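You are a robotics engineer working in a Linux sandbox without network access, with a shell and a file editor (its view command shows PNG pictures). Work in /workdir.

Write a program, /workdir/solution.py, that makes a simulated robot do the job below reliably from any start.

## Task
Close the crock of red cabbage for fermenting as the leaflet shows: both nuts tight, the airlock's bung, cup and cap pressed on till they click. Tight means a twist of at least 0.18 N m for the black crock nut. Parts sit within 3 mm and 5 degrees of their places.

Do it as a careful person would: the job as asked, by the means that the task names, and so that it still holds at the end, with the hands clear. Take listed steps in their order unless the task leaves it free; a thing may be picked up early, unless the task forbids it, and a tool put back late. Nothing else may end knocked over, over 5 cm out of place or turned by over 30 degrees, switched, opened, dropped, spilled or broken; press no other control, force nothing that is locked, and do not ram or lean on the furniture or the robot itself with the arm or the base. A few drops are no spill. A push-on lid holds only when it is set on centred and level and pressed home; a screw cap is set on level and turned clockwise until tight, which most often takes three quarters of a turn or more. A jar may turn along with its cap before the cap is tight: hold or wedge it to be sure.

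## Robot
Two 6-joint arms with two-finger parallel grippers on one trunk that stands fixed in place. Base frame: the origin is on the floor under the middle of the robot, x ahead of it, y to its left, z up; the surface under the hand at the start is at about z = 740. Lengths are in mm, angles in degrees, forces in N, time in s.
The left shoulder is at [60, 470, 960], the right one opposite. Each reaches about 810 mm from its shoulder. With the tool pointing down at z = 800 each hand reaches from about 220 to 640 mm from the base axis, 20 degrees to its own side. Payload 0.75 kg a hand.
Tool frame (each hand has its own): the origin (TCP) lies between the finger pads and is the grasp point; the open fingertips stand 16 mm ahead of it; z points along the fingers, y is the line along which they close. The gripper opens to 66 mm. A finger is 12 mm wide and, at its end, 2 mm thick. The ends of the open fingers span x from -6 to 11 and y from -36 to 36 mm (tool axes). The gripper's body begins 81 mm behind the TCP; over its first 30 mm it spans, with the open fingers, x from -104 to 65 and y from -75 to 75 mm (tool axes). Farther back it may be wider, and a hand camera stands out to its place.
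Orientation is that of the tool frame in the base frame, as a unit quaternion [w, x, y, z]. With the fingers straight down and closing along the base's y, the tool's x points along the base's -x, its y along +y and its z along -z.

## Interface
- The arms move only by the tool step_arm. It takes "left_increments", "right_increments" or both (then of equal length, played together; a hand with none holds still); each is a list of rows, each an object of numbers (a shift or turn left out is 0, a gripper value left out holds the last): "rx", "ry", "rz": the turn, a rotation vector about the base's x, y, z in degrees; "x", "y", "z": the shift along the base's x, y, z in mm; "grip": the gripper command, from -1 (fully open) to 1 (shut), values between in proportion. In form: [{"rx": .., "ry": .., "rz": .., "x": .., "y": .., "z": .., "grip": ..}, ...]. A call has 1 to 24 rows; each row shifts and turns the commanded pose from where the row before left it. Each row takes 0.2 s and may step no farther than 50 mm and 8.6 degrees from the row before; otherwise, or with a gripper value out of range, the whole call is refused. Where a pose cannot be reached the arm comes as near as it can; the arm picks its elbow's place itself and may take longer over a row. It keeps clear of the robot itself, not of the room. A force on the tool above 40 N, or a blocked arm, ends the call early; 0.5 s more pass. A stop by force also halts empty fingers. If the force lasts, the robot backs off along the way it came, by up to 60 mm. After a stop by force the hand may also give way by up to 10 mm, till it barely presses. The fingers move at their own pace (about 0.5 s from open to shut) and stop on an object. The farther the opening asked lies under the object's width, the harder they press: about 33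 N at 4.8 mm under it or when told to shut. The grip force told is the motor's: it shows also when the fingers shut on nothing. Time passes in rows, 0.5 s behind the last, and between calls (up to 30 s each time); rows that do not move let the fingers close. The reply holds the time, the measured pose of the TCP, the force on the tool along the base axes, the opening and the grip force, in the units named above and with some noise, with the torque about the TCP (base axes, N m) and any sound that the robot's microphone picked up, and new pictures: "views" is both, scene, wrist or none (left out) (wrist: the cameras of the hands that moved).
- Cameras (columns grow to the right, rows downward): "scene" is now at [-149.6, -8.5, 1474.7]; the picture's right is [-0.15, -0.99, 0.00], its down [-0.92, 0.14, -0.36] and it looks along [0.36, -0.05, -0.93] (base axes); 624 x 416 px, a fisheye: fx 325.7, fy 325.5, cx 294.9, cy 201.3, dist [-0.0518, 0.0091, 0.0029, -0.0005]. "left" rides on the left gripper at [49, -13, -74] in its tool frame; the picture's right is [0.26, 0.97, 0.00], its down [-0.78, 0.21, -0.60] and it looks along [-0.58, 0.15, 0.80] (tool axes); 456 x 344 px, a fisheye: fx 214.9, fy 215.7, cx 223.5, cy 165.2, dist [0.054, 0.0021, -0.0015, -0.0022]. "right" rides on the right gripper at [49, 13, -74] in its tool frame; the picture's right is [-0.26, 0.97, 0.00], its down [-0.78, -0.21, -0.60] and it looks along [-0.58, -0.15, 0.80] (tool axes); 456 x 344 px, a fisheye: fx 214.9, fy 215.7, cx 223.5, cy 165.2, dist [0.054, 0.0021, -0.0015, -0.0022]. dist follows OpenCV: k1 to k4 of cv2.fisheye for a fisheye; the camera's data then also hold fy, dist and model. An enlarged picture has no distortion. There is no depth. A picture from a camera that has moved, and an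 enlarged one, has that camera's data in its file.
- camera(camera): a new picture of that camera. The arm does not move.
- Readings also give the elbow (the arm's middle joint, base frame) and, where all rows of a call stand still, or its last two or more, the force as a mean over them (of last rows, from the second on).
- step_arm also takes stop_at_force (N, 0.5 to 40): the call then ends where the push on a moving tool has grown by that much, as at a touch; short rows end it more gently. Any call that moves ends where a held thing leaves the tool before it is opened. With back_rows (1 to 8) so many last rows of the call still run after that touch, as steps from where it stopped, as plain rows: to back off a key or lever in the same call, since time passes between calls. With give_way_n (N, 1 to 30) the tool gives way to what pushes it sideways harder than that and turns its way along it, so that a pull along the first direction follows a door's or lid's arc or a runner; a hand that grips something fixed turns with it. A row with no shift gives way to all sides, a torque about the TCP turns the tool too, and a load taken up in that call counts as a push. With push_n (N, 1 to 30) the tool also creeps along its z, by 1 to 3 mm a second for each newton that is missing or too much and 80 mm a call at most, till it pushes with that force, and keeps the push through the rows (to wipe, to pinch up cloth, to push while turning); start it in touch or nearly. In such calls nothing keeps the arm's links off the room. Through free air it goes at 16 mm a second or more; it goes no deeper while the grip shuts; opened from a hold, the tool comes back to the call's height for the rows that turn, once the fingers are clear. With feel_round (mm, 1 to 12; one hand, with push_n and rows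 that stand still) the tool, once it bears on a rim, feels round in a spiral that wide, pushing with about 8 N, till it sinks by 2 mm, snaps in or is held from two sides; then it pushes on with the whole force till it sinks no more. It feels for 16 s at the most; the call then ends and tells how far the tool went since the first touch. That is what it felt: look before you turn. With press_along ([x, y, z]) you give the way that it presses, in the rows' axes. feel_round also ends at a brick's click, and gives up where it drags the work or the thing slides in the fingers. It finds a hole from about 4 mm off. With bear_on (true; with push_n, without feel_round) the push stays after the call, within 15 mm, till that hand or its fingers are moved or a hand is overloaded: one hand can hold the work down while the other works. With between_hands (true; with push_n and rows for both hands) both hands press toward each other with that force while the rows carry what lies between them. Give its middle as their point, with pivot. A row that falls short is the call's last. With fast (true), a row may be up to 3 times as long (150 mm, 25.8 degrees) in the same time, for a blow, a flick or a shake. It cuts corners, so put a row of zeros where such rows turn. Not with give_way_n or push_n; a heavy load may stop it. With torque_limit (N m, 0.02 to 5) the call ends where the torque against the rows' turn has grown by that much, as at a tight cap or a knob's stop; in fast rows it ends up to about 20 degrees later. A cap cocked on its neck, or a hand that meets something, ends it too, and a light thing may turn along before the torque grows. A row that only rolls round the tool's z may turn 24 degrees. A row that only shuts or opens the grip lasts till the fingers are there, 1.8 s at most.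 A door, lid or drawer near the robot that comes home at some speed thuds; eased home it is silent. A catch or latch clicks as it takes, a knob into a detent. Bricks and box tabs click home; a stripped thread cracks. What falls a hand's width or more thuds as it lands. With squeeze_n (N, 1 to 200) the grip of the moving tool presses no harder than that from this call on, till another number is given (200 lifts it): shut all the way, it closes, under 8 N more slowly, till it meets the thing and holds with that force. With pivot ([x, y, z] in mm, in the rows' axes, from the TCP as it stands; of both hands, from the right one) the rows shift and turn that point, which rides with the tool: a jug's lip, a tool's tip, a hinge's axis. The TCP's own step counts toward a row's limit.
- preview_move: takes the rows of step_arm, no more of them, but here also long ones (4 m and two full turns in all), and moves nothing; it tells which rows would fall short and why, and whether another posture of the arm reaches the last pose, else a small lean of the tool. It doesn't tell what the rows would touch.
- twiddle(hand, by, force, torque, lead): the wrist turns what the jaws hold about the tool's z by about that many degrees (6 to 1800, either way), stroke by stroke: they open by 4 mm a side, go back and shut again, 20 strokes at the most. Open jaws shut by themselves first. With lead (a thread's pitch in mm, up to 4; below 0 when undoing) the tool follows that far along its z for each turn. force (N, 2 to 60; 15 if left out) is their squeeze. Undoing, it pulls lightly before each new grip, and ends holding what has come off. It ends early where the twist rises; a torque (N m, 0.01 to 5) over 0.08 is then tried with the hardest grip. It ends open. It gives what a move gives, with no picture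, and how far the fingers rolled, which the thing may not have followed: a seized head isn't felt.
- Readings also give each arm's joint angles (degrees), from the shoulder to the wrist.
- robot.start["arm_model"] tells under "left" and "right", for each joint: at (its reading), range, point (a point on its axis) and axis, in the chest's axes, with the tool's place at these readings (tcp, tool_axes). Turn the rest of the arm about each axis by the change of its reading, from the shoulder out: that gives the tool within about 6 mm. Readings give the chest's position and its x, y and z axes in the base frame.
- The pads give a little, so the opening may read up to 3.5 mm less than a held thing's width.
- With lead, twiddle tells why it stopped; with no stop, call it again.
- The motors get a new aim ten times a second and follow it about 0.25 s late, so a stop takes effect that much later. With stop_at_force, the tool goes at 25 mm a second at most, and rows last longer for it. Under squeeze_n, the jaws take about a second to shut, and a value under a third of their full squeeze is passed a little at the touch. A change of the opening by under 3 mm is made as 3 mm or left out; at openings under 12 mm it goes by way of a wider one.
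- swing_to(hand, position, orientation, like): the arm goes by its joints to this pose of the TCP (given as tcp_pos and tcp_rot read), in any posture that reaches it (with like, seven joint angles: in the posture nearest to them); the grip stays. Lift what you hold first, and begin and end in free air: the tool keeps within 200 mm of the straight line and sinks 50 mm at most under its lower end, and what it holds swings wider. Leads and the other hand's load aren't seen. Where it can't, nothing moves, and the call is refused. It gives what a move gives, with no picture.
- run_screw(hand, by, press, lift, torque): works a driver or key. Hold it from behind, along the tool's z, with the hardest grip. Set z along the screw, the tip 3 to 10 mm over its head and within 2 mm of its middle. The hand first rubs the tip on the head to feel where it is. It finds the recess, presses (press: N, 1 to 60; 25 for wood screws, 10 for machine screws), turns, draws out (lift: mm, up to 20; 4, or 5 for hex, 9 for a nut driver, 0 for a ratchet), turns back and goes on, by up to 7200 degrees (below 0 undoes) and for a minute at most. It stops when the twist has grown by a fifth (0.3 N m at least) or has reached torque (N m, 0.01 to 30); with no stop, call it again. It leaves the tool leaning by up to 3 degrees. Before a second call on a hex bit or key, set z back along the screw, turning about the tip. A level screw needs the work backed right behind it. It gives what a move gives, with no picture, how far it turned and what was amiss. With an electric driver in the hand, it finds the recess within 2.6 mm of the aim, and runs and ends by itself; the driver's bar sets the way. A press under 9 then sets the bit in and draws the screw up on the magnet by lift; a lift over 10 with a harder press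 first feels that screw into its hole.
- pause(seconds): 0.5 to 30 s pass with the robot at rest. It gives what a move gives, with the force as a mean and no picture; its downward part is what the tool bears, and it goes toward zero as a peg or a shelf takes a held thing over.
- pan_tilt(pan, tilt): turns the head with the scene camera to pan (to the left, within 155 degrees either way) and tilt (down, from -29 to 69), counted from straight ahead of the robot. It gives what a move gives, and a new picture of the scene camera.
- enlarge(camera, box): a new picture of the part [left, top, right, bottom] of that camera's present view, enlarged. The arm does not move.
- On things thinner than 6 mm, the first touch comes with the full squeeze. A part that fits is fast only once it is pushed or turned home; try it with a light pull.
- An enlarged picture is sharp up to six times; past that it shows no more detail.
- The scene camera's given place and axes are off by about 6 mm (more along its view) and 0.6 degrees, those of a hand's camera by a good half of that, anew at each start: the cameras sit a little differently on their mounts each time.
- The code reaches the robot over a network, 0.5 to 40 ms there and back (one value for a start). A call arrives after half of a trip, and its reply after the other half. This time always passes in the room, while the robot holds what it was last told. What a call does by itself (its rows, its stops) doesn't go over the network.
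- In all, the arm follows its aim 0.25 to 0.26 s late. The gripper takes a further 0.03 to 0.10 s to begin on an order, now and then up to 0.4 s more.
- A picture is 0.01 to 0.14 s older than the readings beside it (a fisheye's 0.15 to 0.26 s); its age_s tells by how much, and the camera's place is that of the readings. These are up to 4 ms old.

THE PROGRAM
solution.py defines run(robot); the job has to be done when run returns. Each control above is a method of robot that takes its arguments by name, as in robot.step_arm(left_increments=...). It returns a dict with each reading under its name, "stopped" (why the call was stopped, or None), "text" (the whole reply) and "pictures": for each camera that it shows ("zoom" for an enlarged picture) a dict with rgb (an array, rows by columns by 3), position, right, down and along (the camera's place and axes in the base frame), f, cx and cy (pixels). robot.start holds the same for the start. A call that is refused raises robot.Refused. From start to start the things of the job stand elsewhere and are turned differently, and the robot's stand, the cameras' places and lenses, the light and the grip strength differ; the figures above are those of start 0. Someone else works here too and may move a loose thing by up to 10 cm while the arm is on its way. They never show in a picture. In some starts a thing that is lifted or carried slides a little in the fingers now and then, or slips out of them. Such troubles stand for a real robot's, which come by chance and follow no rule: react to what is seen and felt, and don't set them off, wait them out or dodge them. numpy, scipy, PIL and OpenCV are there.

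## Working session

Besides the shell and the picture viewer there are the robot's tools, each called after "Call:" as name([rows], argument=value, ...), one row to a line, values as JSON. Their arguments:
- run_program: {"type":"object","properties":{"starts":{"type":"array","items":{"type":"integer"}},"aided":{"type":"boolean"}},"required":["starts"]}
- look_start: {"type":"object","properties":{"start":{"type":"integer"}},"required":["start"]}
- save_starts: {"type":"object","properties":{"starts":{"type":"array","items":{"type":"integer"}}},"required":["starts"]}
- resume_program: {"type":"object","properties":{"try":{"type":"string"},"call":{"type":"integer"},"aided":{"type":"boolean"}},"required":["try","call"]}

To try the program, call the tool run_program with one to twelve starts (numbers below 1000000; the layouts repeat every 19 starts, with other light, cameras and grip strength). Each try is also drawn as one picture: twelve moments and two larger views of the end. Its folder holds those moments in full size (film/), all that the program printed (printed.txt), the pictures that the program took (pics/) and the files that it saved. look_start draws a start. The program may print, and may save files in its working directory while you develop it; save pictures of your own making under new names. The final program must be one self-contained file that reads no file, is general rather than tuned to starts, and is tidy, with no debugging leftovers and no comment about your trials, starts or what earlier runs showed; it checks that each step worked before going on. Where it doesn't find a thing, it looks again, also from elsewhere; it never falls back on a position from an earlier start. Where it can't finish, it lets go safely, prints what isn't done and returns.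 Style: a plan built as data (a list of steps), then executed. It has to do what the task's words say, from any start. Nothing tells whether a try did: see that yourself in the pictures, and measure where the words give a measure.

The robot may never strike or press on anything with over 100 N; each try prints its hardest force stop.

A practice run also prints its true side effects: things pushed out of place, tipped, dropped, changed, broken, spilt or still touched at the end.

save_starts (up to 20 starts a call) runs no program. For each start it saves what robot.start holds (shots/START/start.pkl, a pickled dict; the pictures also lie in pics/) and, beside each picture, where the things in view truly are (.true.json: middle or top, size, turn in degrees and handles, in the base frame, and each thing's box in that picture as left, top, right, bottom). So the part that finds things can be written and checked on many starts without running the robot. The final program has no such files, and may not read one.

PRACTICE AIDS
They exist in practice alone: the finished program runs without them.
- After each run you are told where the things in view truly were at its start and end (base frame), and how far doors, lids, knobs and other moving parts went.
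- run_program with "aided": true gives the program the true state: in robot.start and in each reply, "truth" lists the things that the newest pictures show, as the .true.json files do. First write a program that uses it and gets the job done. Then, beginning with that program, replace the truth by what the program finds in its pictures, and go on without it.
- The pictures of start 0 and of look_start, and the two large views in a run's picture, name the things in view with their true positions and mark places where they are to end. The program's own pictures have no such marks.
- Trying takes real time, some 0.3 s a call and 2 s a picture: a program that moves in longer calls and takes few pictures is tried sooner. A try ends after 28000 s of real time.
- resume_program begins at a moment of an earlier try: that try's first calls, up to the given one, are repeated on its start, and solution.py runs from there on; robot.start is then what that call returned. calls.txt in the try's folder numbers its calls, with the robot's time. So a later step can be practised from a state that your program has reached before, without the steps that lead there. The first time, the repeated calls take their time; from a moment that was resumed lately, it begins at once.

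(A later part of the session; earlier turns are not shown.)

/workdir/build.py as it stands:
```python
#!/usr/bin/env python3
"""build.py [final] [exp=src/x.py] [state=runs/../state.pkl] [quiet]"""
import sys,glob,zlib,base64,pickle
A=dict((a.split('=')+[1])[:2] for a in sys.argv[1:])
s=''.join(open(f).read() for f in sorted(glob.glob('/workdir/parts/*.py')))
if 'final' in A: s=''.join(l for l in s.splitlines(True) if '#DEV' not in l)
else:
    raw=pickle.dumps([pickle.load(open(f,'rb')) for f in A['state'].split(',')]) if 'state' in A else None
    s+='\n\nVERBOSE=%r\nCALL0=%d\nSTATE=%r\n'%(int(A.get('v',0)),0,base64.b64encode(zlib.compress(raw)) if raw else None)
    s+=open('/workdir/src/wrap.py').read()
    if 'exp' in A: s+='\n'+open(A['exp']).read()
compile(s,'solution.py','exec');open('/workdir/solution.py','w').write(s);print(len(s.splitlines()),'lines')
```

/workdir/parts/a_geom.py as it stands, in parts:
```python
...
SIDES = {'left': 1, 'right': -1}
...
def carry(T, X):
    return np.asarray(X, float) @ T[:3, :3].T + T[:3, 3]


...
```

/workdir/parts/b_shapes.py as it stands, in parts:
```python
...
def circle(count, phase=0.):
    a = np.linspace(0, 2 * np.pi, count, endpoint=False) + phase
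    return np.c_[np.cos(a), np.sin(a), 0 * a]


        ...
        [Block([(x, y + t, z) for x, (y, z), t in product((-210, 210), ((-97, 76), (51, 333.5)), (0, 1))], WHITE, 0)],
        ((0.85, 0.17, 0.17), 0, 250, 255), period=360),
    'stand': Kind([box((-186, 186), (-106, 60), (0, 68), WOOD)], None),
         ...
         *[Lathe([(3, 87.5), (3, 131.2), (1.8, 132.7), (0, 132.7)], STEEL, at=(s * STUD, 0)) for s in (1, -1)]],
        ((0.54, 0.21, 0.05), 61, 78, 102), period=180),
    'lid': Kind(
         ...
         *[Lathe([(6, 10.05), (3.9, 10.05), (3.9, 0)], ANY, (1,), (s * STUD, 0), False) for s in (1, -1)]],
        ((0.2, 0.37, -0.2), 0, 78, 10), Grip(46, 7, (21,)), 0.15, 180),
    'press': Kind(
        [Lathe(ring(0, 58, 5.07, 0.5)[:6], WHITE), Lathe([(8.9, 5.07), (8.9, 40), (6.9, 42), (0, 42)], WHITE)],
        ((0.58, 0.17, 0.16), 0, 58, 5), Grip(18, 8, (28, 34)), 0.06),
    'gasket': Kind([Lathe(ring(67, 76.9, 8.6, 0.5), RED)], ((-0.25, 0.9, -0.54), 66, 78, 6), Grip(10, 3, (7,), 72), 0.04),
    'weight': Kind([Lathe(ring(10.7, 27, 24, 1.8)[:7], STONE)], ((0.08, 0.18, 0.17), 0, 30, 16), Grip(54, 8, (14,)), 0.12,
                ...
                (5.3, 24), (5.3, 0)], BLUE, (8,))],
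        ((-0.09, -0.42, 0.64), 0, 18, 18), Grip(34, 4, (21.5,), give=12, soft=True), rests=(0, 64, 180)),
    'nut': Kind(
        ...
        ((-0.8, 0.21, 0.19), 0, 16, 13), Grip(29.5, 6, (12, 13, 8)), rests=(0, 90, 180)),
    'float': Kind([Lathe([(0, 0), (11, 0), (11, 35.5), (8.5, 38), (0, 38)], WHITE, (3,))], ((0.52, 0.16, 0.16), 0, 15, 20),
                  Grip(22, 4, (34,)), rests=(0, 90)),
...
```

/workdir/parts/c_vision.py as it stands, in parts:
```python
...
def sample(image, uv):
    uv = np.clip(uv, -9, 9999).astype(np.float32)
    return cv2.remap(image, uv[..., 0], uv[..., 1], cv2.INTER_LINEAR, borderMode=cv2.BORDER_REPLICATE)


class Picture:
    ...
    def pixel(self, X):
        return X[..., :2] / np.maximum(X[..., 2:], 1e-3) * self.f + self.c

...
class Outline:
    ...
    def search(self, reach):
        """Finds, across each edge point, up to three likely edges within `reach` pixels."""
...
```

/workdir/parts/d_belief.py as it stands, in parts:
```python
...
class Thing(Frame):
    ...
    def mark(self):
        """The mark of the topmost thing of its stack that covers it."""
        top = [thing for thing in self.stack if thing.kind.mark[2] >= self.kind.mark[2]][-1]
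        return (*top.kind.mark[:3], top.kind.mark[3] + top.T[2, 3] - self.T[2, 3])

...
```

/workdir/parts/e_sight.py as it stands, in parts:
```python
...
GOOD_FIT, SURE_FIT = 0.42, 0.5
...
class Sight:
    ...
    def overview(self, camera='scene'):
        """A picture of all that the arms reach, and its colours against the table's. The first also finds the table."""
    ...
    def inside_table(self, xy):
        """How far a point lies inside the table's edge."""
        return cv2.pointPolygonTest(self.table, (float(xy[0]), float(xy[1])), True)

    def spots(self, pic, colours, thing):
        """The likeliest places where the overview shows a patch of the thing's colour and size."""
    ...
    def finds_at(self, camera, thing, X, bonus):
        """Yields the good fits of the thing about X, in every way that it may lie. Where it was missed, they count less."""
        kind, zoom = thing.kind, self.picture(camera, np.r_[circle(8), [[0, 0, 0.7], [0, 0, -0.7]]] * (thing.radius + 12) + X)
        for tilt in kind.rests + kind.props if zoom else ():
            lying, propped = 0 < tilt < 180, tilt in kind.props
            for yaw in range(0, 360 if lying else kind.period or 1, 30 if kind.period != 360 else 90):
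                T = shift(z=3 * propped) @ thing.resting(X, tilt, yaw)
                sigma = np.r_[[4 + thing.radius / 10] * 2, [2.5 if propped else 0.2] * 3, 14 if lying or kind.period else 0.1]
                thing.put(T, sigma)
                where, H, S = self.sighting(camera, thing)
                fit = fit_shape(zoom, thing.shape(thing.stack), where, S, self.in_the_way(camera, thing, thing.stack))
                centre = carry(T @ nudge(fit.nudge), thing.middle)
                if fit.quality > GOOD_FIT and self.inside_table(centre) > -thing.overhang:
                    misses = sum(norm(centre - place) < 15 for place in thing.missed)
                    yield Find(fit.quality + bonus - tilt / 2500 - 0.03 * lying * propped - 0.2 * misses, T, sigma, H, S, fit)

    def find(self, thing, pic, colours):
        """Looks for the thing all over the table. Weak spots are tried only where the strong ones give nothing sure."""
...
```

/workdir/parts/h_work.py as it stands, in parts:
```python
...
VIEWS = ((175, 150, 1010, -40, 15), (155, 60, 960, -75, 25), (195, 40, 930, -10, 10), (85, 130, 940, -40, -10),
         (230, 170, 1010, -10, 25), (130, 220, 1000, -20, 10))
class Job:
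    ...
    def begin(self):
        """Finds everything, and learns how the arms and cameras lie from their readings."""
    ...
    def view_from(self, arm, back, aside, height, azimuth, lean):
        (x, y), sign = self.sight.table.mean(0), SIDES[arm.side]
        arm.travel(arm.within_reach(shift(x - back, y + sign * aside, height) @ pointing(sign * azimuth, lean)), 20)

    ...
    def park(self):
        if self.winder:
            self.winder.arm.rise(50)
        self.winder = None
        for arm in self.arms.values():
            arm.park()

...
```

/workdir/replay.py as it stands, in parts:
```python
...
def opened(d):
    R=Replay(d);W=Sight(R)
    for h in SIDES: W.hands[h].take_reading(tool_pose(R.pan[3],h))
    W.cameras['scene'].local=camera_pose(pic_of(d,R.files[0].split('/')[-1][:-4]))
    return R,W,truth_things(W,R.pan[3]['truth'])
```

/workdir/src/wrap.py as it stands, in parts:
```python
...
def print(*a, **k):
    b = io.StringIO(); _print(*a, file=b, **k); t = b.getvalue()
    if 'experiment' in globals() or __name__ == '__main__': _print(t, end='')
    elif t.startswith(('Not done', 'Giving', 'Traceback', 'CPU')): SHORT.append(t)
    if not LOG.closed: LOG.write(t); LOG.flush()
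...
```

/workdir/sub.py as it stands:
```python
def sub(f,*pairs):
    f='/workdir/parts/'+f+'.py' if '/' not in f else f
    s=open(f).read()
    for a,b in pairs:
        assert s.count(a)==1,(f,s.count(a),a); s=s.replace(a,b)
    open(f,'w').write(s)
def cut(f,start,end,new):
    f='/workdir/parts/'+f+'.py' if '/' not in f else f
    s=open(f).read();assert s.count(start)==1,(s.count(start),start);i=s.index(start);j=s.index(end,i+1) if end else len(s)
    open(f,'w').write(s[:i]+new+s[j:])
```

```bash
cd /workdir && sed -i "s/((0.85, 0.17, 0.17), 0, 250, 255)/((0.63, 0.09, 0.26), 0, 250, 255)/" parts/b_shapes.py && cat > tmp/r4.py <<'EOF'
from replay import *
import collections
out=collections.defaultdict(list)
for d in sorted(glob.glob('/workdir/runs/045_*')+glob.glob('/workdir/runs/041_*')+glob.glob('/workdir/runs/039_*')+glob.glob('/workdir/runs/038_*')):
    try: R,W,TT=opened(d)
    except Exception as e: continue
    pic,col=W.overview()
    for th in W.things.values():
        if th.name=='stand': continue
        sp=W.spots(pic,col,th)
        if th.name=='leaflet': out[th.name].append([sp[0][0],0,0,0,0]);continue
        if th.name not in TT: continue
        c=np.array(TT[th.name]['centre'])
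        k=[k for k,(v,X) in enumerate(sp) if norm(X[:2]-c[:2])<22+th.radius/6]
        if not k: print(d[14:],th.name,'no spot');continue
        v,X=sp[k[0]]
        colour,inner,outer,h=th.mark
        P=np.concatenate([circle(24)*r for r in np.linspace(inner+1,outer*(.97 if inner else .8),5)])+X
        p=sample(col,pic.pixel(carry(inv(W.cameras['scene'].T),P))[None])[0]
        out[th.name].append([v,k[0],*np.median(p,0)])
for k,v in out.items():
    v=np.array(v);print('%-10s'%k,len(v),'value min %.2f med %.2f rank max %d'%(v[:,0].min(),np.median(v[:,0]),v[:,1].max()),np.array(W.things[k].mark[0]),v[:,2:].mean(0),v[:,2:].std(0),v[:,2:].min(0),v[:,2:].max(0))
EOF
./py tmp/r4.py
```

```text
038_start4 cup no spot
039_start17 cup no spot
041_start1003 float no spot
041_start1018 cup no spot
leaflet    38 value min 0.38 med 0.58 rank max 0 [0.63 0.09 0.26] [0. 0. 0.] [0. 0. 0.] [0. 0. 0.] [0. 0. 0.]
crock      38 value min 0.38 med 0.75 rank max 0 [0.54 0.21 0.05] [0.49 0.16 0.08] [0.04 0.03 0.02] [0.4  0.07 0.05] [0.59 0.21 0.14]
lid        38 value min 0.45 med 0.69 rank max 0 [ 0.2   0.37 -0.2 ] [ 0.21  0.33 -0.17] [0.04 0.02 0.01] [ 0.1   0.27 -0.21] [ 0.28  0.36 -0.13]
press      38 value min 0.45 med 0.82 rank max 0 [0.58 0.17 0.16] [0.51 0.14 0.18] [0.03 0.03 0.02] [0.42 0.05 0.16] [0.57 0.18 0.23]
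gasket     38 value min 0.21 med 0.54 rank max 0 [-0.25  0.9  -0.54] [-0.3   0.8  -0.47] [0.04 0.04 0.03] [-0.41  0.69 -0.51] [-0.21  0.88 -0.38]
weight     38 value min 0.62 med 0.67 rank max 0 [0.08 0.18 0.17] [0.04 0.16 0.16] [0.03 0.01 0.01] [-0.02  0.14  0.14] [0.1  0.18 0.18]
cap        38 value min 0.51 med 0.67 rank max 0 [-0.43  1.47  0.  ] [-0.41  1.41  0.02] [0.03 0.04 0.01] [-0.46  1.27 -0.03] [-0.34  1.46  0.05]
bung       38 value min 0.50 med 0.65 rank max 0 [-0.09 -0.42  0.64] [-0.17 -0.39  0.62] [0.03 0.01 0.02] [-0.24 -0.42  0.59] [-0.11 -0.35  0.65]
left nut   38 value min 0.54 med 0.61 rank max 1 [-0.8   0.21  0.19] [-0.78  0.2   0.18] [0.07 0.01 0.01] [-0.88  0.18  0.15] [-0.64  0.23  0.21]
right nut  38 value min 0.51 med 0.59 rank max 1 [-0.8   0.21  0.19] [-0.79  0.2   0.18] [0.06 0.01 0.01] [-0.92  0.17  0.15] [-0.65  0.22  0.2 ]
float      37 value min 0.44 med 0.57 rank max 7 [0.52 0.16 0.16] [0.58 0.11 0.2 ] [0.08 0.03 0.02] [0.43 0.05 0.14] [0.71 0.18 0.25]
cup        35 value min 0.63 med 0.76 rank max 0 [0.5  0.11 0.2 ] [0.51 0.11 0.21] [0.06 0.02 0.02] [0.37 0.08 0.17] [0.64 0.15 0.25]
```

```bash
cd /workdir && cat > tmp/e8.py <<'EOF'
from sub import *
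sub('b_shapes',("((0.54, 0.21, 0.05), 61","((0.49, 0.16, 0.08), 61"),("((0.58, 0.17, 0.16), 0, 58","((0.51, 0.14, 0.18), 0, 58"),
("((-0.25, 0.9, -0.54), 66","((-0.3, 0.82, -0.48), 66"),("((0.2, 0.37, -0.2), 0, 78","((0.21, 0.34, -0.18), 0, 78"),
("((0.52, 0.16, 0.16), 0, 15","((0.55, 0.13, 0.19), 0, 15"),("((-0.09, -0.42, 0.64)","((-0.15, -0.4, 0.62)"))
EOF
./py tmp/e8.py; cat > src/x7.py <<'EOF'
def experiment(robot):
    global print
    old = print; lines = []
    print = lambda *a, **k: lines.append(' '.join(map(str, a)))
    job = Job(robot); job.begin()
    W = job.sight
    for arm in job.arms.values():
        for view in VIEWS:
            job.view_from(arm, *view)
            pic, colours = W.overview(arm.side)
            cv2.imwrite('ov_%s_%d.jpg' % (arm.side, VIEWS.index(view)), pic.rgb[..., ::-1].astype(np.uint8))
            out = []
            for th in W.things.values():
                if th.name in ('leaflet', 'stand', 'holder', 'right nut'): continue
                keep = W.belief.P.copy(), [dict(f.__dict__) for f in W.belief.frames]
                c, tilt, kn = th.centre, th.tilt, th.known
                lines.clear()
                ok = W.find(th, pic, colours)
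                best = max([re.search(r'merit (\S+) q (\S+) sup (\S+)', l).groups() for l in lines if 'merit' in l], default='')
                out.append('%s:%s' % (th.name[:3], '-' if not ok else ('ok' if norm(th.centre - c) < 9 and abs(th.tilt - tilt) < 20 else 'BAD%.0f,t%.0f,' % (norm(th.centre - c), th.tilt)) + '%s/%s' % best[1:]))
                W.belief.P = keep[0]
                for f, d in zip(W.belief.frames, keep[1]): f.__dict__.update(d)
            old(arm.side[0], VIEWS.index(view), ' '.join(out))
        arm.park()
    print = old
EOF
python3 build.py exp=src/x7.py v=0
```

```text
2037 lines
```

Call:
run_program(starts=[1004,1000])

```text
start 1004: the program ran to its end; ended at 300 s after 292 calls; force stops 0; side effects: none; picture: runs/046_start1004/film.png
truly, at the start (base frame, mm): red cabbage crock middle [483.0, 53.0, 806.0], turned -91.0 degrees; cabbage press middle [346.0, 326.0, 761.0], turned -2.0 degrees; crock weight middle [331.0, 199.0, 752.0], turned -101.0 degrees; crock gasket middle [508.0, 302.0, 744.0], turned -90.0 degrees; crock lid middle [497.0, -149.0, 754.0], turned 0.0 degrees; airlock float middle [433.0, -274.0, 759.0], turned 102.0 degrees; black crock nut middle [324.0, -1.0, 749.0], turned 157.0 degrees; black crock nut middle [265.0, 18.0, 749.0], turned 171.0 degrees; airlock bung middle [327.0, -137.0, 752.0], turned -90.0 degrees; airlock cup middle [311.0, 98.0, 760.0], turned -84.0 degrees; airlock cap middle [297.0, -199.0, 750.0], turned -101.0 degrees; airlock holder middle [310.0, -75.0, 750.0], turned -90.0 degrees; fermenting crock leaflet middle [694.0, 76.0, 943.0], turned -89.0 degrees
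truly, at the end (base frame, mm): red cabbage crock middle [483.0, 53.0, 806.0], turned -91.0 degrees; cabbage press middle [346.0, 326.0, 761.0], turned -2.0 degrees; crock weight middle [331.0, 199.0, 752.0], turned -101.0 degrees; crock gasket middle [508.0, 302.0, 744.0], turned -90.0 degrees; crock lid middle [497.0, -149.0, 754.0], turned 0.0 degrees; airlock float middle [433.0, -274.0, 759.0], turned 102.0 degrees; black crock nut middle [324.0, -1.0, 749.0], turned 157.0 degrees; black crock nut middle [265.0, 18.0, 749.0], turned 171.0 degrees; airlock bung middle [327.0, -137.0, 752.0], turned -90.0 degrees; airlock cup middle [311.0, 98.0, 760.0], turned -84.0 degrees; airlock cap middle [297.0, -199.0, 750.0], turned -101.0 degrees
l 0 cro:ok0.76/119 lid:- pre:ok0.88/65 gas:ok0.88/194 wei:ok0.80/75 cap:- bun:ok0.82/30 lef:ok0.71/24 flo:BAD274,t90,0.67/11 cup:ok0.81/71
l 1 cro:ok0.68/105 lid:ok0.88/94 pre:- gas:ok0.85/51 wei:- cap:- bun:- lef:ok0.66/32 flo:BAD274,t90,0.74/13 cup:ok0.85/85
l 2 cro:ok0.68/77 lid:ok0.60/17 pre:ok0.79/66 gas:- wei:ok0.86/92 cap:ok0.86/22 bun:ok0.84/29 lef:ok0.60/29 flo:BAD310,t90,0.46/14 cup:ok0.90/103
l 3 cro:ok0.75/61 lid:- pre:ok0.83/71 gas:ok0.82/184 wei:ok0.74/74 cap:- bun:- lef:ok0.67/21 flo:- cup:ok0.66/63
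l 4 cro:ok0.74/89 lid:ok0.76/49 pre:ok0.84/88 gas:- wei:ok0.82/76 cap:- bun:ok0.70/25 lef:ok0.67/19 flo:BAD23,t90,0.66/19 cup:ok0.81/65
l 5 cro:ok0.70/24 lid:ok0.76/25 pre:ok0.94/80 gas:ok0.88/236 wei:ok0.79/67 cap:- bun:ok0.70/25 lef:ok0.67/19 flo:BAD16,t90,0.59/13 cup:ok0.78/51
r 0 cro:ok0.74/146 lid:ok0.78/93 pre:ok0.71/24 gas:- wei:ok0.86/44 cap:- bun:ok0.80/42 lef:ok0.54/24 flo:ok0.71/25 cup:ok0.82/71
r 1 cro:ok0.70/67 lid:ok0.74/23 pre:ok0.82/73 gas:ok0.87/222 wei:ok0.83/72 cap:- bun:- lef:- flo:BAD711,t90,0.52/14 cup:ok0.83/98
r 2 cro:ok0.68/119 lid:ok0.75/46 pre:ok0.67/29 gas:- wei:ok0.85/58 cap:ok0.85/21 bun:ok0.87/38 lef:ok0.52/30 flo:ok0.63/26 cup:ok0.90/101
r 3 cro:ok0.77/78 lid:ok0.77/87 pre:- gas:- wei:- cap:- bun:ok0.85/62 lef:- flo:ok0.77/33 cup:ok0.71/53
r 4 cro:ok0.65/77 lid:ok0.79/116 pre:ok0.65/28 gas:ok0.87/108 wei:ok0.86/22 cap:ok0.86/48 bun:ok0.89/46 lef:ok0.55/26 flo:ok0.76/36 cup:ok0.88/67
r 5 cro:ok0.71/53 lid:ok0.80/120 pre:ok0.67/30 gas:ok0.87/37 wei:ok0.84/23 cap:- bun:ok0.81/41 lef:ok0.49/19 flo:ok0.79/39 cup:ok0.80/42
CPU 132 s

start 1000: the program ran to its end; ended at 307 s after 313 calls; force stops 0; side effects: none; picture: runs/046_start1000/film.png
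truly, at the start (base frame, mm): red cabbage crock middle [575.0, -30.0, 806.0], turned -90.0 degrees; cabbage press middle [429.0, 231.0, 761.0], turned -47.0 degrees; crock weight middle [406.0, 80.0, 752.0], turned -99.0 degrees; crock gasket middle [608.0, 202.0, 744.0], turned -90.0 degrees; crock lid middle [598.0, -247.0, 754.0], turned -9.0 degrees; airlock float middle [428.0, -75.0, 759.0], turned 51.0 degrees; black crock nut middle [497.0, 106.0, 749.0], turned -3.0 degrees; black crock nut middle [429.0, 5.0, 749.0], turned 139.0 degrees; airlock bung middle [372.0, -98.0, 752.0], turned -177.0 degrees; airlock cup middle [404.0, -162.0, 776.0], turned -85.0 degrees; airlock cap middle [431.0, -320.0, 750.0], turned 27.0 degrees; airlock holder middle [404.0, -162.0, 750.0], turned -85.0 degrees; fermenting crock leaflet middle [766.0, -35.0, 943.0], turned -90.0 degrees
truly, at the end (base frame, mm): red cabbage crock middle [575.0, -30.0, 806.0], turned -90.0 degrees; cabbage press middle [429.0, 231.0, 761.0], turned -47.0 degrees; crock weight middle [406.0, 80.0, 752.0], turned -99.0 degrees; crock gasket middle [608.0, 202.0, 744.0], turned -90.0 degrees; crock lid middle [598.0, -247.0, 754.0], turned -9.0 degrees; airlock float middle [428.0, -75.0, 759.0], turned 51.0 degrees; black crock nut middle [497.0, 106.0, 749.0], turned -3.0 degrees; black crock nut middle [429.0, 5.0, 749.0], turned 139.0 degrees; airlock bung middle [372.0, -98.0, 752.0], turned -177.0 degrees; airlock cup middle [404.0, -162.0, 776.0], turned -85.0 degrees; airlock cap middle [431.0, -320.0, 750.0], turned 27.0 degrees
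l 0 cro:ok0.68/99 lid:- pre:ok0.89/62 gas:ok0.90/196 wei:ok0.87/86 cap:- bun:ok0.82/32 lef:ok0.65/30 flo:ok0.66/31 cup:ok0.78/31
l 1 cro:ok0.79/103 lid:ok0.90/91 pre:- gas:ok0.87/48 wei:BAD467,t90,0.57/10 cap:- bun:ok0.88/47 lef:- flo:ok0.69/47 cup:ok0.56/36
l 2 cro:ok0.66/81 lid:- pre:ok0.83/66 gas:ok0.86/110 wei:ok0.91/97 cap:ok0.75/25 bun:ok0.84/46 lef:ok0.76/43 flo:ok0.84/61 cup:ok0.79/46
l 3 cro:ok0.78/62 lid:- pre:ok0.92/110 gas:ok0.87/190 wei:ok0.83/90 cap:- bun:ok0.78/16 lef:- flo:- cup:-
l 4 cro:ok0.73/83 lid:ok0.82/55 pre:ok0.85/86 gas:ok0.92/246 wei:ok0.87/82 cap:ok0.82/20 bun:ok0.79/27 lef:ok0.77/34 flo:ok0.74/31 cup:BAD11,t2,0.71/18
l 5 cro:ok0.78/25 lid:ok0.79/23 pre:ok0.94/76 gas:ok0.90/243 wei:ok0.87/69 cap:ok0.62/11 bun:ok0.71/24 lef:ok0.60/27 flo:ok0.71/25 cup:BAD14,t2,0.66/17
r 0 cro:ok0.80/150 lid:ok0.90/104 pre:- gas:- wei:ok0.90/46 cap:ok0.88/46 bun:ok0.83/46 lef:- flo:ok0.81/45 cup:ok0.74/62
r 1 cro:ok0.80/101 lid:ok0.74/21 pre:ok0.84/71 gas:ok0.87/177 wei:ok0.90/75 cap:- bun:- lef:ok0.81/42 flo:ok0.85/61 cup:-
r 2 cro:ok0.76/125 lid:ok0.80/48 pre:ok0.67/25 gas:- wei:ok0.92/68 cap:ok0.86/31 bun:ok0.82/63 lef:- flo:ok0.87/70 cup:ok0.77/65
r 3 cro:ok0.81/70 lid:ok0.75/77 pre:- gas:- wei:- cap:ok0.84/51 bun:ok0.89/40 lef:- flo:ok0.83/50 cup:ok0.60/52
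r 4 cro:ok0.77/69 lid:ok0.91/124 pre:ok0.67/29 gas:ok0.87/71 wei:ok0.89/31 cap:ok0.85/43 bun:- lef:ok0.78/27 flo:ok0.79/42 cup:ok0.74/53
r 5 cro:BAD9,t0,0.43/21 lid:ok0.89/126 pre:ok0.66/26 gas:- wei:ok0.85/22 cap:ok0.92/65 bun:- lef:ok0.79/27 flo:ok0.77/35 cup:ok0.58/28
CPU 144 s
```

```bash
cd /workdir && cat > tmp/e9.py <<'EOF'
from sub import *
sub('e_sight',("""                if fit.quality > GOOD_FIT and self.inside_table(centre) > -thing.overhang:
""","""                glimpsed = camera in SIDES and fit.support < 22
                if fit.quality > GOOD_FIT and self.inside_table(centre) > -thing.overhang and not glimpsed:
"""))
EOF
./py tmp/e9.py; python3 build.py v=1
```

```text
2012 lines
```

Call:
run_program(starts=[1004,1007,1013,1003,1012,1018,1020,1021,1022,1024,1025,1026], aided=true)

```text
start 1004: the program ran to its end; ended at 1805 s after 1491 calls; force stops 0; side effects: none; picture: runs/047_start1004/film.png
truly, at the start (base frame, mm): red cabbage crock middle [483.0, 53.0, 806.0], turned -91.0 degrees; cabbage press middle [346.0, 326.0, 761.0], turned -2.0 degrees; crock weight middle [331.0, 199.0, 752.0], turned -101.0 degrees; crock gasket middle [508.0, 302.0, 744.0], turned -90.0 degrees; crock lid middle [497.0, -149.0, 754.0], turned 0.0 degrees; airlock float middle [433.0, -274.0, 759.0], turned 102.0 degrees; black crock nut middle [324.0, -1.0, 749.0], turned 157.0 degrees; black crock nut middle [265.0, 18.0, 749.0], turned 171.0 degrees; airlock bung middle [327.0, -137.0, 752.0], turned -90.0 degrees; airlock cup middle [311.0, 98.0, 760.0], turned -84.0 degrees; airlock cap middle [297.0, -199.0, 750.0], turned -101.0 degrees; airlock holder middle [310.0, -75.0, 750.0], turned -90.0 degrees; fermenting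 crock leaflet middle [694.0, 76.0, 943.0], turned -89.0 degrees
truly, at the end (base frame, mm): red cabbage crock middle [486.0, 54.0, 806.0], turned -88.0 degrees; cabbage press middle [486.0, 53.0, 816.0], turned -84.0 degrees; crock weight middle [486.0, 52.0, 812.0], turned -163.0 degrees; crock gasket middle [485.0, 55.0, 844.0], turned -171.0 degrees; crock lid middle [486.0, 55.0, 863.0], turned -88.0 degrees; airlock float middle [485.0, 56.0, 920.0], turned 43.0 degrees; black crock nut middle [482.0, 149.0, 868.0], turned 29.0 degrees; black crock nut middle [490.0, -41.0, 868.0], turned 122.0 degrees; airlock bung middle [486.0, 55.0, 877.0], turned -46.0 degrees; airlock cup middle [485.0, 55.0, 904.0], turned 71.0 degrees; airlock cap middle [485.0, 55.0, 936.0], turned 172.0 degrees
truly, parts that move: light switch rocker turns from -7 (shut) to 7 (open) degrees: 7 at the start, 7 to 7 on the way, 7 at the end
CPU 130 s

start 1007: the program ran to its end; ended at 1892 s after 1419 calls; force stops 0; side effects: none; picture: runs/047_start1007/film.png
truly, at the start (base frame, mm): red cabbage crock middle [521.0, 12.0, 806.0], turned -88.0 degrees; cabbage press middle [389.0, 269.0, 761.0], turned 71.0 degrees; crock weight middle [375.0, 140.0, 752.0], turned 174.0 degrees; crock gasket middle [558.0, 252.0, 744.0], turned -90.0 degrees; crock lid middle [566.0, -229.0, 754.0], turned 4.0 degrees; airlock float middle [303.0, -204.0, 759.0], turned 47.0 degrees; black crock nut middle [372.0, 35.0, 749.0], turned -126.0 degrees; black crock nut middle [336.0, -29.0, 749.0], turned 49.0 degrees; airlock bung middle [400.0, -36.0, 752.0], turned 125.0 degrees; airlock cup middle [317.0, -104.0, 760.0], turned -44.0 degrees; airlock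 cap middle [342.0, -296.0, 750.0], turned 82.0 degrees; airlock holder middle [360.0, -125.0, 750.0], turned -90.0 degrees; fermenting crock leaflet middle [748.0, 29.0, 943.0], turned -91.0 degrees
truly, at the end (base frame, mm): red cabbage crock middle [521.0, 11.0, 806.0], turned -90.0 degrees; cabbage press middle [520.0, 12.0, 816.0], turned -12.0 degrees; crock weight middle [520.0, 13.0, 812.0], turned 134.0 degrees; crock gasket middle [520.0, 10.0, 844.0], turned -56.0 degrees; crock lid middle [521.0, 12.0, 863.0], turned 90.0 degrees; airlock float middle [518.0, 9.0, 921.0], turned -60.0 degrees; black crock nut middle [521.0, 106.0, 868.0], turned 163.0 degrees; black crock nut middle [520.0, -84.0, 868.0], turned -4.0 degrees; airlock bung middle [521.0, 12.0, 878.0], turned 114.0 degrees; airlock cup middle [520.0, 11.0, 905.0], turned -82.0 degrees; airlock cap middle [518.0, 10.0, 937.0], turned -173.0 degrees
truly, parts that move: light switch rocker turns from -7 (shut) to 7 (open) degrees: 7 at the start, 7 to 7 on the way, 7 at the end
CPU 129 s

start 1013: the program ran to its end; ended at 1760 s after 1377 calls; force stops 0; side effects: none; picture: runs/047_start1013/film.png
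truly, at the start (base frame, mm): red cabbage crock middle [473.0, 79.0, 806.0], turned -92.0 degrees; cabbage press middle [342.0, 331.0, 761.0], turned -88.0 degrees; crock weight middle [329.0, 195.0, 752.0], turned -45.0 degrees; crock gasket middle [519.0, 290.0, 744.0], turned -95.0 degrees; crock lid middle [497.0, -151.0, 754.0], turned -7.0 degrees; airlock float middle [349.0, -213.0, 759.0], turned -175.0 degrees; black crock nut middle [340.0, 115.0, 749.0], turned -4.0 degrees; black crock nut middle [265.0, -9.0, 749.0], turned 102.0 degrees; airlock bung middle [330.0, 30.0, 752.0], turned -169.0 degrees; airlock cup middle [315.0, -145.0, 776.0], turned -67.0 degrees; airlock cap middle [282.0, -221.0, 750.0], turned 83.0 degrees; airlock holder middle [315.0, -145.0, 750.0], turned -67.0 degrees; fermenting crock leaflet middle [678.0, 77.0, 943.0], turned -89.0 degrees
truly, at the end (base frame, mm): red cabbage crock middle [475.0, 79.0, 806.0], turned -90.0 degrees; cabbage press middle [476.0, 79.0, 816.0], turned -52.0 degrees; crock weight middle [477.0, 78.0, 812.0], turned -5.0 degrees; crock gasket middle [474.0, 80.0, 844.0], turned -67.0 degrees; crock lid middle [475.0, 80.0, 863.0], turned -90.0 degrees; airlock float middle [472.0, 79.0, 920.0], turned 81.0 degrees; black crock nut middle [474.0, -16.0, 868.0], turned -93.0 degrees; black crock nut middle [475.0, 174.0, 868.0], turned 129.0 degrees; airlock bung middle [474.0, 80.0, 877.0], turned -171.0 degrees; airlock cup middle [474.0, 80.0, 904.0], turned -36.0 degrees; airlock cap middle [473.0, 80.0, 936.0], turned -6.0 degrees
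truly, parts that move: light switch rocker turns from -7 (shut) to 7 (open) degrees: 7 at the start, 7 to 7 on the way, 7 at the end
CPU 126 s

start 1003: the program ran to its end; ended at 1924 s after 1540 calls; force stops 0; side effects: none; picture: runs/047_start1003/film.png
truly, at the start (base frame, mm): red cabbage crock middle [508.0, 39.0, 806.0], turned 103.0 degrees; cabbage press middle [372.0, 269.0, 761.0], turned -85.0 degrees; crock weight middle [356.0, 141.0, 752.0], turned 97.0 degrees; crock gasket middle [550.0, 256.0, 744.0], turned -92.0 degrees; crock lid middle [512.0, -208.0, 754.0], turned -1.0 degrees; airlock float middle [307.0, -63.0, 759.0], turned -28.0 degrees; black crock nut middle [370.0, 58.0, 749.0], turned 89.0 degrees; black crock nut middle [305.0, 45.0, 749.0], turned 86.0 degrees; airlock bung middle [371.0, -48.0, 752.0], turned 25.0 degrees; airlock cup middle [343.0, -166.0, 760.0], turned 45.0 degrees; airlock cap middle [348.0, -300.0, 750.0], turned -116.0 degrees; airlock holder middle [360.0, -122.0, 750.0], turned -89.0 degrees; fermenting crock leaflet middle [729.0, 20.0, 943.0], turned -90.0 degrees
truly, at the end (base frame, mm): red cabbage crock middle [512.0, 30.0, 806.0], turned 104.0 degrees; cabbage press middle [513.0, 28.0, 816.0], turned -154.0 degrees; crock weight middle [513.0, 27.0, 812.0], turned 152.0 degrees; crock gasket middle [512.0, 31.0, 844.0], turned -82.0 degrees; crock lid middle [512.0, 30.0, 863.0], turned 104.0 degrees; airlock float middle [513.0, 29.0, 920.0], turned 26.0 degrees; black crock nut middle [488.0, 122.0, 868.0], turned -65.0 degrees; black crock nut middle [536.0, -61.0, 868.0], turned 122.0 degrees; airlock bung middle [511.0, 30.0, 877.0], turned 2.0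 degrees; airlock cup middle [511.0, 29.0, 904.0], turned -113.0 degrees; airlock cap middle [511.0, 29.0, 936.0], turned 169.0 degrees
truly, parts that move: light switch rocker turns from -7 (shut) to 7 (open) degrees: 7 at the start, 7 to 7 on the way, 7 at the end
CPU 150 s

start 1012: the program ran to its end; ended at 2117 s after 1630 calls; force stops 2, the hardest at 40 N; side effects: none; picture: runs/047_start1012/film.png
truly, at the start (base frame, mm): red cabbage crock middle [532.0, -47.0, 806.0], turned -88.0 degrees; cabbage press middle [392.0, 229.0, 761.0], turned 176.0 degrees; crock weight middle [369.0, 104.0, 752.0], turned -6.0 degrees; crock gasket middle [558.0, 202.0, 744.0], turned -90.0 degrees; crock lid middle [555.0, -276.0, 754.0], turned -3.0 degrees; airlock float middle [411.0, -259.0, 759.0], turned 10.0 degrees; black crock nut middle [383.0, -27.0, 749.0], turned -167.0 degrees; black crock nut middle [445.0, 127.0, 749.0], turned -118.0 degrees; airlock bung middle [322.0, 0.0, 752.0], turned 175.0 degrees; airlock cup middle [329.0, -192.0, 764.0], turned -120.0 degrees; airlock cap middle [345.0, -329.0, 750.0], turned -44.0 degrees; airlock holder middle [371.0, -180.0, 750.0], turned -74.0 degrees
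truly, at the end (base frame, mm): red cabbage crock middle [536.0, -54.0, 806.0], turned -83.0 degrees; cabbage press middle [535.0, -53.0, 816.0], turned 129.0 degrees; crock weight middle [535.0, -52.0, 812.0], turned 62.0 degrees; crock gasket middle [536.0, -53.0, 844.0], turned -67.0 degrees; crock lid middle [535.0, -53.0, 863.0], turned 97.0 degrees; airlock float middle [537.0, -53.0, 920.0], turned -30.0 degrees; black crock nut middle [524.0, 40.0, 868.0], turned 105.0 degrees; black crock nut middle [548.0, -149.0, 868.0], turned -71.0 degrees; airlock bung middle [535.0, -53.0, 877.0], turned 94.0 degrees; airlock cup middle [535.0, -53.0, 904.0], turned 156.0 degrees; airlock cap middle [535.0, -53.0, 936.0], turned -160.0 degrees
truly, parts that move: light switch rocker turns from -7 (shut) to 7 (open) degrees: 7 at the start, 7 to 7 on the way, 7 at the end
CPU 182 s

start 1018: the program ran to its end; ended at 1978 s after 1489 calls; force stops 0; side effects: none; picture: runs/047_start1018/film.png
truly, at the start (base frame, mm): red cabbage crock middle [529.0, -25.0, 806.0], turned -95.0 degrees; cabbage press middle [369.0, 197.0, 761.0], turned 56.0 degrees; crock weight middle [375.0, 73.0, 752.0], turned -92.0 degrees; crock gasket middle [561.0, 204.0, 744.0], turned -92.0 degrees; crock lid middle [542.0, -273.0, 754.0], turned -5.0 degrees; airlock float middle [312.0, -174.0, 759.0], turned -60.0 degrees; black crock nut middle [383.0, -210.0, 749.0], turned -94.0 degrees; black crock nut middle [336.0, 4.0, 749.0], turned 122.0 degrees; airlock bung middle [369.0, -65.0, 752.0], turned 177.0 degrees; airlock cup middle [373.0, -147.0, 776.0], turned -76.0 degrees; airlock cap middle [378.0, -310.0, 750.0], turned 12.0 degrees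; airlock holder middle [373.0, -147.0, 750.0], turned -76.0 degrees; fermenting crock leaflet middle [729.0, -30.0, 943.0], turned -90.0 degrees
truly, at the end (base frame, mm): red cabbage crock middle [530.0, -27.0, 806.0], turned -97.0 degrees; cabbage press middle [530.0, -29.0, 816.0], turned -31.0 degrees; crock weight middle [530.0, -28.0, 812.0], turned -120.0 degrees; crock gasket middle [528.0, -27.0, 844.0], turned -69.0 degrees; crock lid middle [529.0, -26.0, 863.0], turned 83.0 degrees; airlock float middle [527.0, -26.0, 920.0], turned -146.0 degrees; black crock nut middle [541.0, 67.0, 868.0], turned 105.0 degrees; black crock nut middle [518.0, -122.0, 868.0], turned 75.0 degrees; airlock bung middle [529.0, -26.0, 877.0], turned -117.0 degrees; airlock cup middle [528.0, -27.0, 904.0], turned -148.0 degrees; airlock cap middle [528.0, -27.0, 936.0], turned 109.0 degrees
truly, parts that move: light switch rocker turns from -7 (shut) to 7 (open) degrees: 7 at the start, 7 to 7 on the way, 7 at the end
CPU 161 s

start 1020: the program ran to its end; ended at 1701 s after 1335 calls; force stops 0; side effects: none; picture: runs/047_start1020/film.png
truly, at the start (base frame, mm): red cabbage crock middle [474.0, 141.0, 806.0], turned -93.0 degrees; cabbage press middle [344.0, 382.0, 761.0], turned -90.0 degrees; crock weight middle [335.0, 254.0, 752.0], turned -83.0 degrees; crock gasket middle [504.0, 355.0, 744.0], turned 94.0 degrees; crock lid middle [502.0, -134.0, 754.0], turned 0.0 degrees; airlock float middle [276.0, -72.0, 759.0], turned 37.0 degrees; black crock nut middle [338.0, 163.0, 749.0], turned -70.0 degrees; black crock nut middle [269.0, 257.0, 749.0], turned 63.0 degrees; airlock bung middle [348.0, 110.0, 752.0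], turned -93.0 degrees; airlock cup middle [324.0, 11.0, 776.0], turned -91.0 degrees; airlock cap middle [316.0, -154.0, 750.0], turned -6.0 degrees; airlock holder middle [324.0, 11.0, 750.0], turned -91.0 degrees; fermenting crock leaflet middle [685.0, 123.0, 943.0], turned -92.0 degrees
truly, at the end (base frame, mm): red cabbage crock middle [472.0, 142.0, 806.0], turned -94.0 degrees; cabbage press middle [471.0, 142.0, 816.0], turned -113.0 degrees; crock weight middle [470.0, 142.0, 812.0], turned -36.0 degrees; crock gasket middle [470.0, 143.0, 844.0], turned 70.0 degrees; crock lid middle [472.0, 143.0, 863.0], turned 86.0 degrees; airlock float middle [472.0, 144.0, 920.0], turned 73.0 degrees; black crock nut middle [465.0, 48.0, 868.0], turned -170.0 degrees; black crock nut middle [478.0, 237.0, 868.0], turned 147.0 degrees; airlock bung middle [472.0, 144.0, 877.0], turned -91.0 degrees; airlock cup middle [472.0, 144.0, 904.0], turned -80.0 degrees; airlock cap middle [472.0, 144.0, 936.0], turned 41.0 degrees
truly, parts that move: light switch rocker turns from -7 (shut) to 7 (open) degrees: 7 at the start, 7 to 7 on the way, 7 at the end
CPU 136 s

start 1021: the program ran to its end; ended at 1636 s after 1324 calls; force stops 0; side effects: none; picture: runs/047_start1021/film.png
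truly, at the start (base frame, mm): red cabbage crock middle [480.0, 145.0, 806.0], turned -90.0 degrees; cabbage press middle [292.0, 427.0, 761.0], turned 167.0 degrees; crock weight middle [325.0, 307.0, 752.0], turned -170.0 degrees; crock gasket middle [483.0, 378.0, 744.0], turned -20.0 degrees; crock lid middle [500.0, -73.0, 754.0], turned 4.0 degrees; airlock float middle [275.0, -111.0, 759.0], turned 36.0 degrees; black crock nut middle [307.0, 153.0, 749.0], turned 103.0 degrees; black crock nut middle [349.0, 225.0, 749.0], turned 68.0 degrees; airlock bung middle [278.0, 78.0, 752.0], turned -99.0 degrees; airlock cup middle [284.0, -6.0, 775.0], turned -152.0 degrees; airlock cap middle [331.0, -108.0, 750.0], turned 175.0 degrees; airlock holder middle [316.0, 2.0, 750.0], turned -98.0 degrees; fermenting crock leaflet middle [679.0, 170.0, 943.0], turned -90.0 degrees
truly, at the end (base frame, mm): red cabbage crock middle [481.0, 146.0, 806.0], turned -89.0 degrees; cabbage press middle [482.0, 147.0, 816.0], turned 48.0 degrees; crock weight middle [481.0, 146.0, 812.0], turned -99.0 degrees; crock gasket middle [480.0, 146.0, 844.0], turned -54.0 degrees; crock lid middle [480.0, 146.0, 863.0], turned -88.0 degrees; airlock float middle [480.0, 145.0, 920.0], turned 97.0 degrees; black crock nut middle [483.0, 51.0, 868.0], turned -48.0 degrees; black crock nut middle [478.0, 241.0, 868.0], turned 89.0 degrees; airlock bung middle [480.0, 146.0, 877.0], turned -38.0 degrees; airlock cup middle [479.0, 146.0, 904.0], turned -153.0 degrees; airlock cap middle [479.0, 146.0, 936.0], turned -154.0 degrees
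truly, parts that move: light switch rocker turns from -7 (shut) to 7 (open) degrees: 7 at the start, 7 to 7 on the way, 7 at the end
CPU 130 s

start 1022: the program ran to its end; ended at 1922 s after 1546 calls; force stops 0; side effects: none; picture: runs/047_start1022/film.png
truly, at the start (base frame, mm): red cabbage crock middle [508.0, 39.0, 806.0], turned 103.0 degrees; cabbage press middle [372.0, 269.0, 761.0], turned -85.0 degrees; crock weight middle [356.0, 141.0, 752.0], turned 97.0 degrees; crock gasket middle [550.0, 256.0, 744.0], turned -92.0 degrees; crock lid middle [512.0, -208.0, 754.0], turned -1.0 degrees; airlock float middle [307.0, -63.0, 759.0], turned -28.0 degrees; black crock nut middle [370.0, 58.0, 749.0], turned 89.0 degrees; black crock nut middle [305.0, 45.0, 749.0], turned 86.0 degrees; airlock bung middle [371.0, -48.0, 752.0], turned 25.0 degrees; airlock cup middle [343.0, -166.0, 760.0], turned 45.0 degrees; airlock cap middle [348.0, -300.0, 750.0], turned -116.0 degrees; airlock holder middle [360.0, -122.0, 750.0], turned -89.0 degrees
truly, at the end (base frame, mm): red cabbage crock middle [508.0, 40.0, 806.0], turned 102.0 degrees; cabbage press middle [508.0, 38.0, 816.0], turned -168.0 degrees; crock weight middle [508.0, 38.0, 812.0], turned 45.0 degrees; crock gasket middle [508.0, 41.0, 844.0], turned -53.0 degrees; crock lid middle [508.0, 41.0, 863.0], turned 102.0 degrees; airlock float middle [508.0, 40.0, 920.0], turned -29.0 degrees; black crock nut middle [488.0, 133.0, 868.0], turned -59.0 degrees; black crock nut middle [528.0, -53.0, 868.0], turned 8.0 degrees; airlock bung middle [508.0, 41.0, 877.0], turned 14.0 degrees; airlock cup middle [508.0, 41.0, 904.0], turned -120.0 degrees; airlock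 cap middle [507.0, 40.0, 936.0], turned 172.0 degrees
truly, parts that move: light switch rocker turns from -7 (shut) to 7 (open) degrees: 7 at the start, 7 to 7 on the way, 7 at the end
CPU 154 s

start 1024: the program ran to its end; ended at 1823 s after 1490 calls; force stops 0; side effects: none; picture: runs/047_start1024/film.png
truly, at the start (base frame, mm): red cabbage crock middle [477.0, 95.0, 806.0], turned -89.0 degrees; cabbage press middle [346.0, 312.0, 761.0], turned -101.0 degrees; crock weight middle [321.0, 139.0, 752.0], turned -16.0 degrees; crock gasket middle [521.0, 306.0, 744.0], turned -100.0 degrees; crock lid middle [513.0, -171.0, 754.0], turned 5.0 degrees; airlock float middle [448.0, -43.0, 759.0], turned -178.0 degrees; black crock nut middle [318.0, 67.0, 749.0], turned -63.0 degrees; black crock nut middle [265.0, 74.0, 749.0], turned 177.0 degrees; airlock bung middle [315.0, -10.0, 752.0], turned -105.0 degrees; airlock cup middle [308.0, -94.0, 776.0], turned -70.0 degrees; airlock cap middle [345.0, -203.0, 750.0], turned -125.0 degrees; airlock holder middle [308.0, -94.0, 750.0], turned -70.0 degrees
truly, at the end (base frame, mm): red cabbage crock middle [479.0, 96.0, 806.0], turned -85.0 degrees; cabbage press middle [478.0, 95.0, 816.0], turned -152.0 degrees; crock weight middle [477.0, 94.0, 812.0], turned 14.0 degrees; crock gasket middle [478.0, 96.0, 844.0], turned -58.0 degrees; crock lid middle [478.0, 96.0, 863.0], turned 94.0 degrees; airlock float middle [477.0, 93.0, 920.0], turned 118.0 degrees; black crock nut middle [471.0, 191.0, 868.0], turned -96.0 degrees; black crock nut middle [487.0, 1.0, 868.0], turned 139.0 degrees; airlock bung middle [478.0, 96.0, 877.0], turned -74.0 degrees; airlock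 cup middle [477.0, 96.0, 905.0], turned -52.0 degrees; airlock cap middle [476.0, 95.0, 936.0], turned 150.0 degrees
truly, parts that move: light switch rocker turns from -7 (shut) to 7 (open) degrees: 7 at the start, 7 to 7 on the way, 7 at the end
CPU 133 s

start 1025: the program ran to its end; ended at 1813 s after 1449 calls; force stops 0; side effects: none; picture: runs/047_start1025/film.png
truly, at the start (base frame, mm): red cabbage crock middle [522.0, 6.0, 806.0], turned -89.0 degrees; cabbage press middle [368.0, 311.0, 761.0], turned 119.0 degrees; crock weight middle [327.0, 156.0, 752.0], turned 173.0 degrees; crock gasket middle [558.0, 252.0, 744.0], turned -90.0 degrees; crock lid middle [547.0, -226.0, 754.0], turned 2.0 degrees; airlock float middle [391.0, -197.0, 759.0], turned -87.0 degrees; black crock nut middle [359.0, 90.0, 749.0], turned 173.0 degrees; black crock nut middle [325.0, 17.0, 749.0], turned -82.0 degrees; airlock bung middle [400.0, -42.0, 752.0], turned 111.0 degrees; airlock cup middle [318.0, -56.0, 760.0], turned -143.0 degrees; airlock cap middle [342.0, -270.0, 750.0], turned 166.0 degrees; airlock holder middle [360.0, -125.0, 750.0], turned -90.0 degrees; fermenting crock leaflet middle [732.0, 17.0, 943.0], turned -88.0 degrees
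truly, at the end (base frame, mm): red cabbage crock middle [520.0, 2.0, 806.0], turned -90.0 degrees; cabbage press middle [520.0, 0.0, 816.0], turned 33.0 degrees; crock weight middle [520.0, 1.0, 812.0], turned 97.0 degrees; crock gasket middle [518.0, 2.0, 844.0], turned -162.0 degrees; crock lid middle [520.0, 3.0, 863.0], turned 90.0 degrees; airlock float middle [518.0, 3.0, 921.0], turned -156.0 degrees; black crock nut middle [521.0, 97.0, 868.0], turned 62.0 degrees; black crock nut middle [519.0, -93.0, 868.0], turned -87.0 degrees; airlock bung middle [519.0, 3.0, 877.0], turned 90.0 degrees; airlock cup middle [518.0, 3.0, 905.0], turned -153.0 degrees; airlock cap middle [517.0, 3.0, 936.0], turned 20.0 degrees
truly, parts that move: light switch rocker turns from -7 (shut) to 7 (open) degrees: 7 at the start, 7 to 7 on the way, 7 at the end
CPU 127 s

start 1026: the program ran to its end; ended at 2057 s after 1681 calls; force stops 0; side effects: none; picture: runs/047_start1026/film.png
truly, at the start (base frame, mm): red cabbage crock middle [521.0, 12.0, 806.0], turned -88.0 degrees; cabbage press middle [389.0, 269.0, 761.0], turned 71.0 degrees; crock weight middle [375.0, 140.0, 752.0], turned 174.0 degrees; crock gasket middle [558.0, 252.0, 744.0], turned -90.0 degrees; crock lid middle [566.0, -229.0, 754.0], turned 4.0 degrees; airlock float middle [303.0, -204.0, 759.0], turned 47.0 degrees; black crock nut middle [372.0, 35.0, 749.0], turned -126.0 degrees; black crock nut middle [336.0, -29.0, 749.0], turned 49.0 degrees; airlock bung middle [400.0, -36.0, 752.0], turned 125.0 degrees; airlock cup middle [317.0, -104.0, 760.0], turned -44.0 degrees; airlock cap middle [342.0, -296.0, 750.0], turned 82.0 degrees; airlock holder middle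 [360.0, -125.0, 750.0], turned -90.0 degrees; fermenting crock leaflet middle [748.0, 29.0, 943.0], turned -91.0 degrees
truly, at the end (base frame, mm): red cabbage crock middle [524.0, 8.0, 806.0], turned -84.0 degrees; cabbage press middle [526.0, 7.0, 816.0], turned 14.0 degrees; crock weight middle [525.0, 8.0, 812.0], turned 115.0 degrees; crock gasket middle [523.0, 7.0, 844.0], turned -60.0 degrees; crock lid middle [524.0, 9.0, 863.0], turned -85.0 degrees; airlock float middle [522.0, 8.0, 920.0], turned -95.0 degrees; black crock nut middle [514.0, 102.0, 868.0], turned 153.0 degrees; black crock nut middle [533.0, -87.0, 868.0], turned 9.0 degrees; airlock bung middle [523.0, 9.0, 877.0], turned 85.0 degrees; airlock cup middle [523.0, 8.0, 905.0], turned -135.0 degrees; airlock cap middle [522.0, 7.0, 936.0], turned -107.0 degrees
truly, parts that move: light switch rocker turns from -7 (shut) to 7 (open) degrees: 7 at the start, 7 to 7 on the way, 7 at the end
CPU 136 s
```

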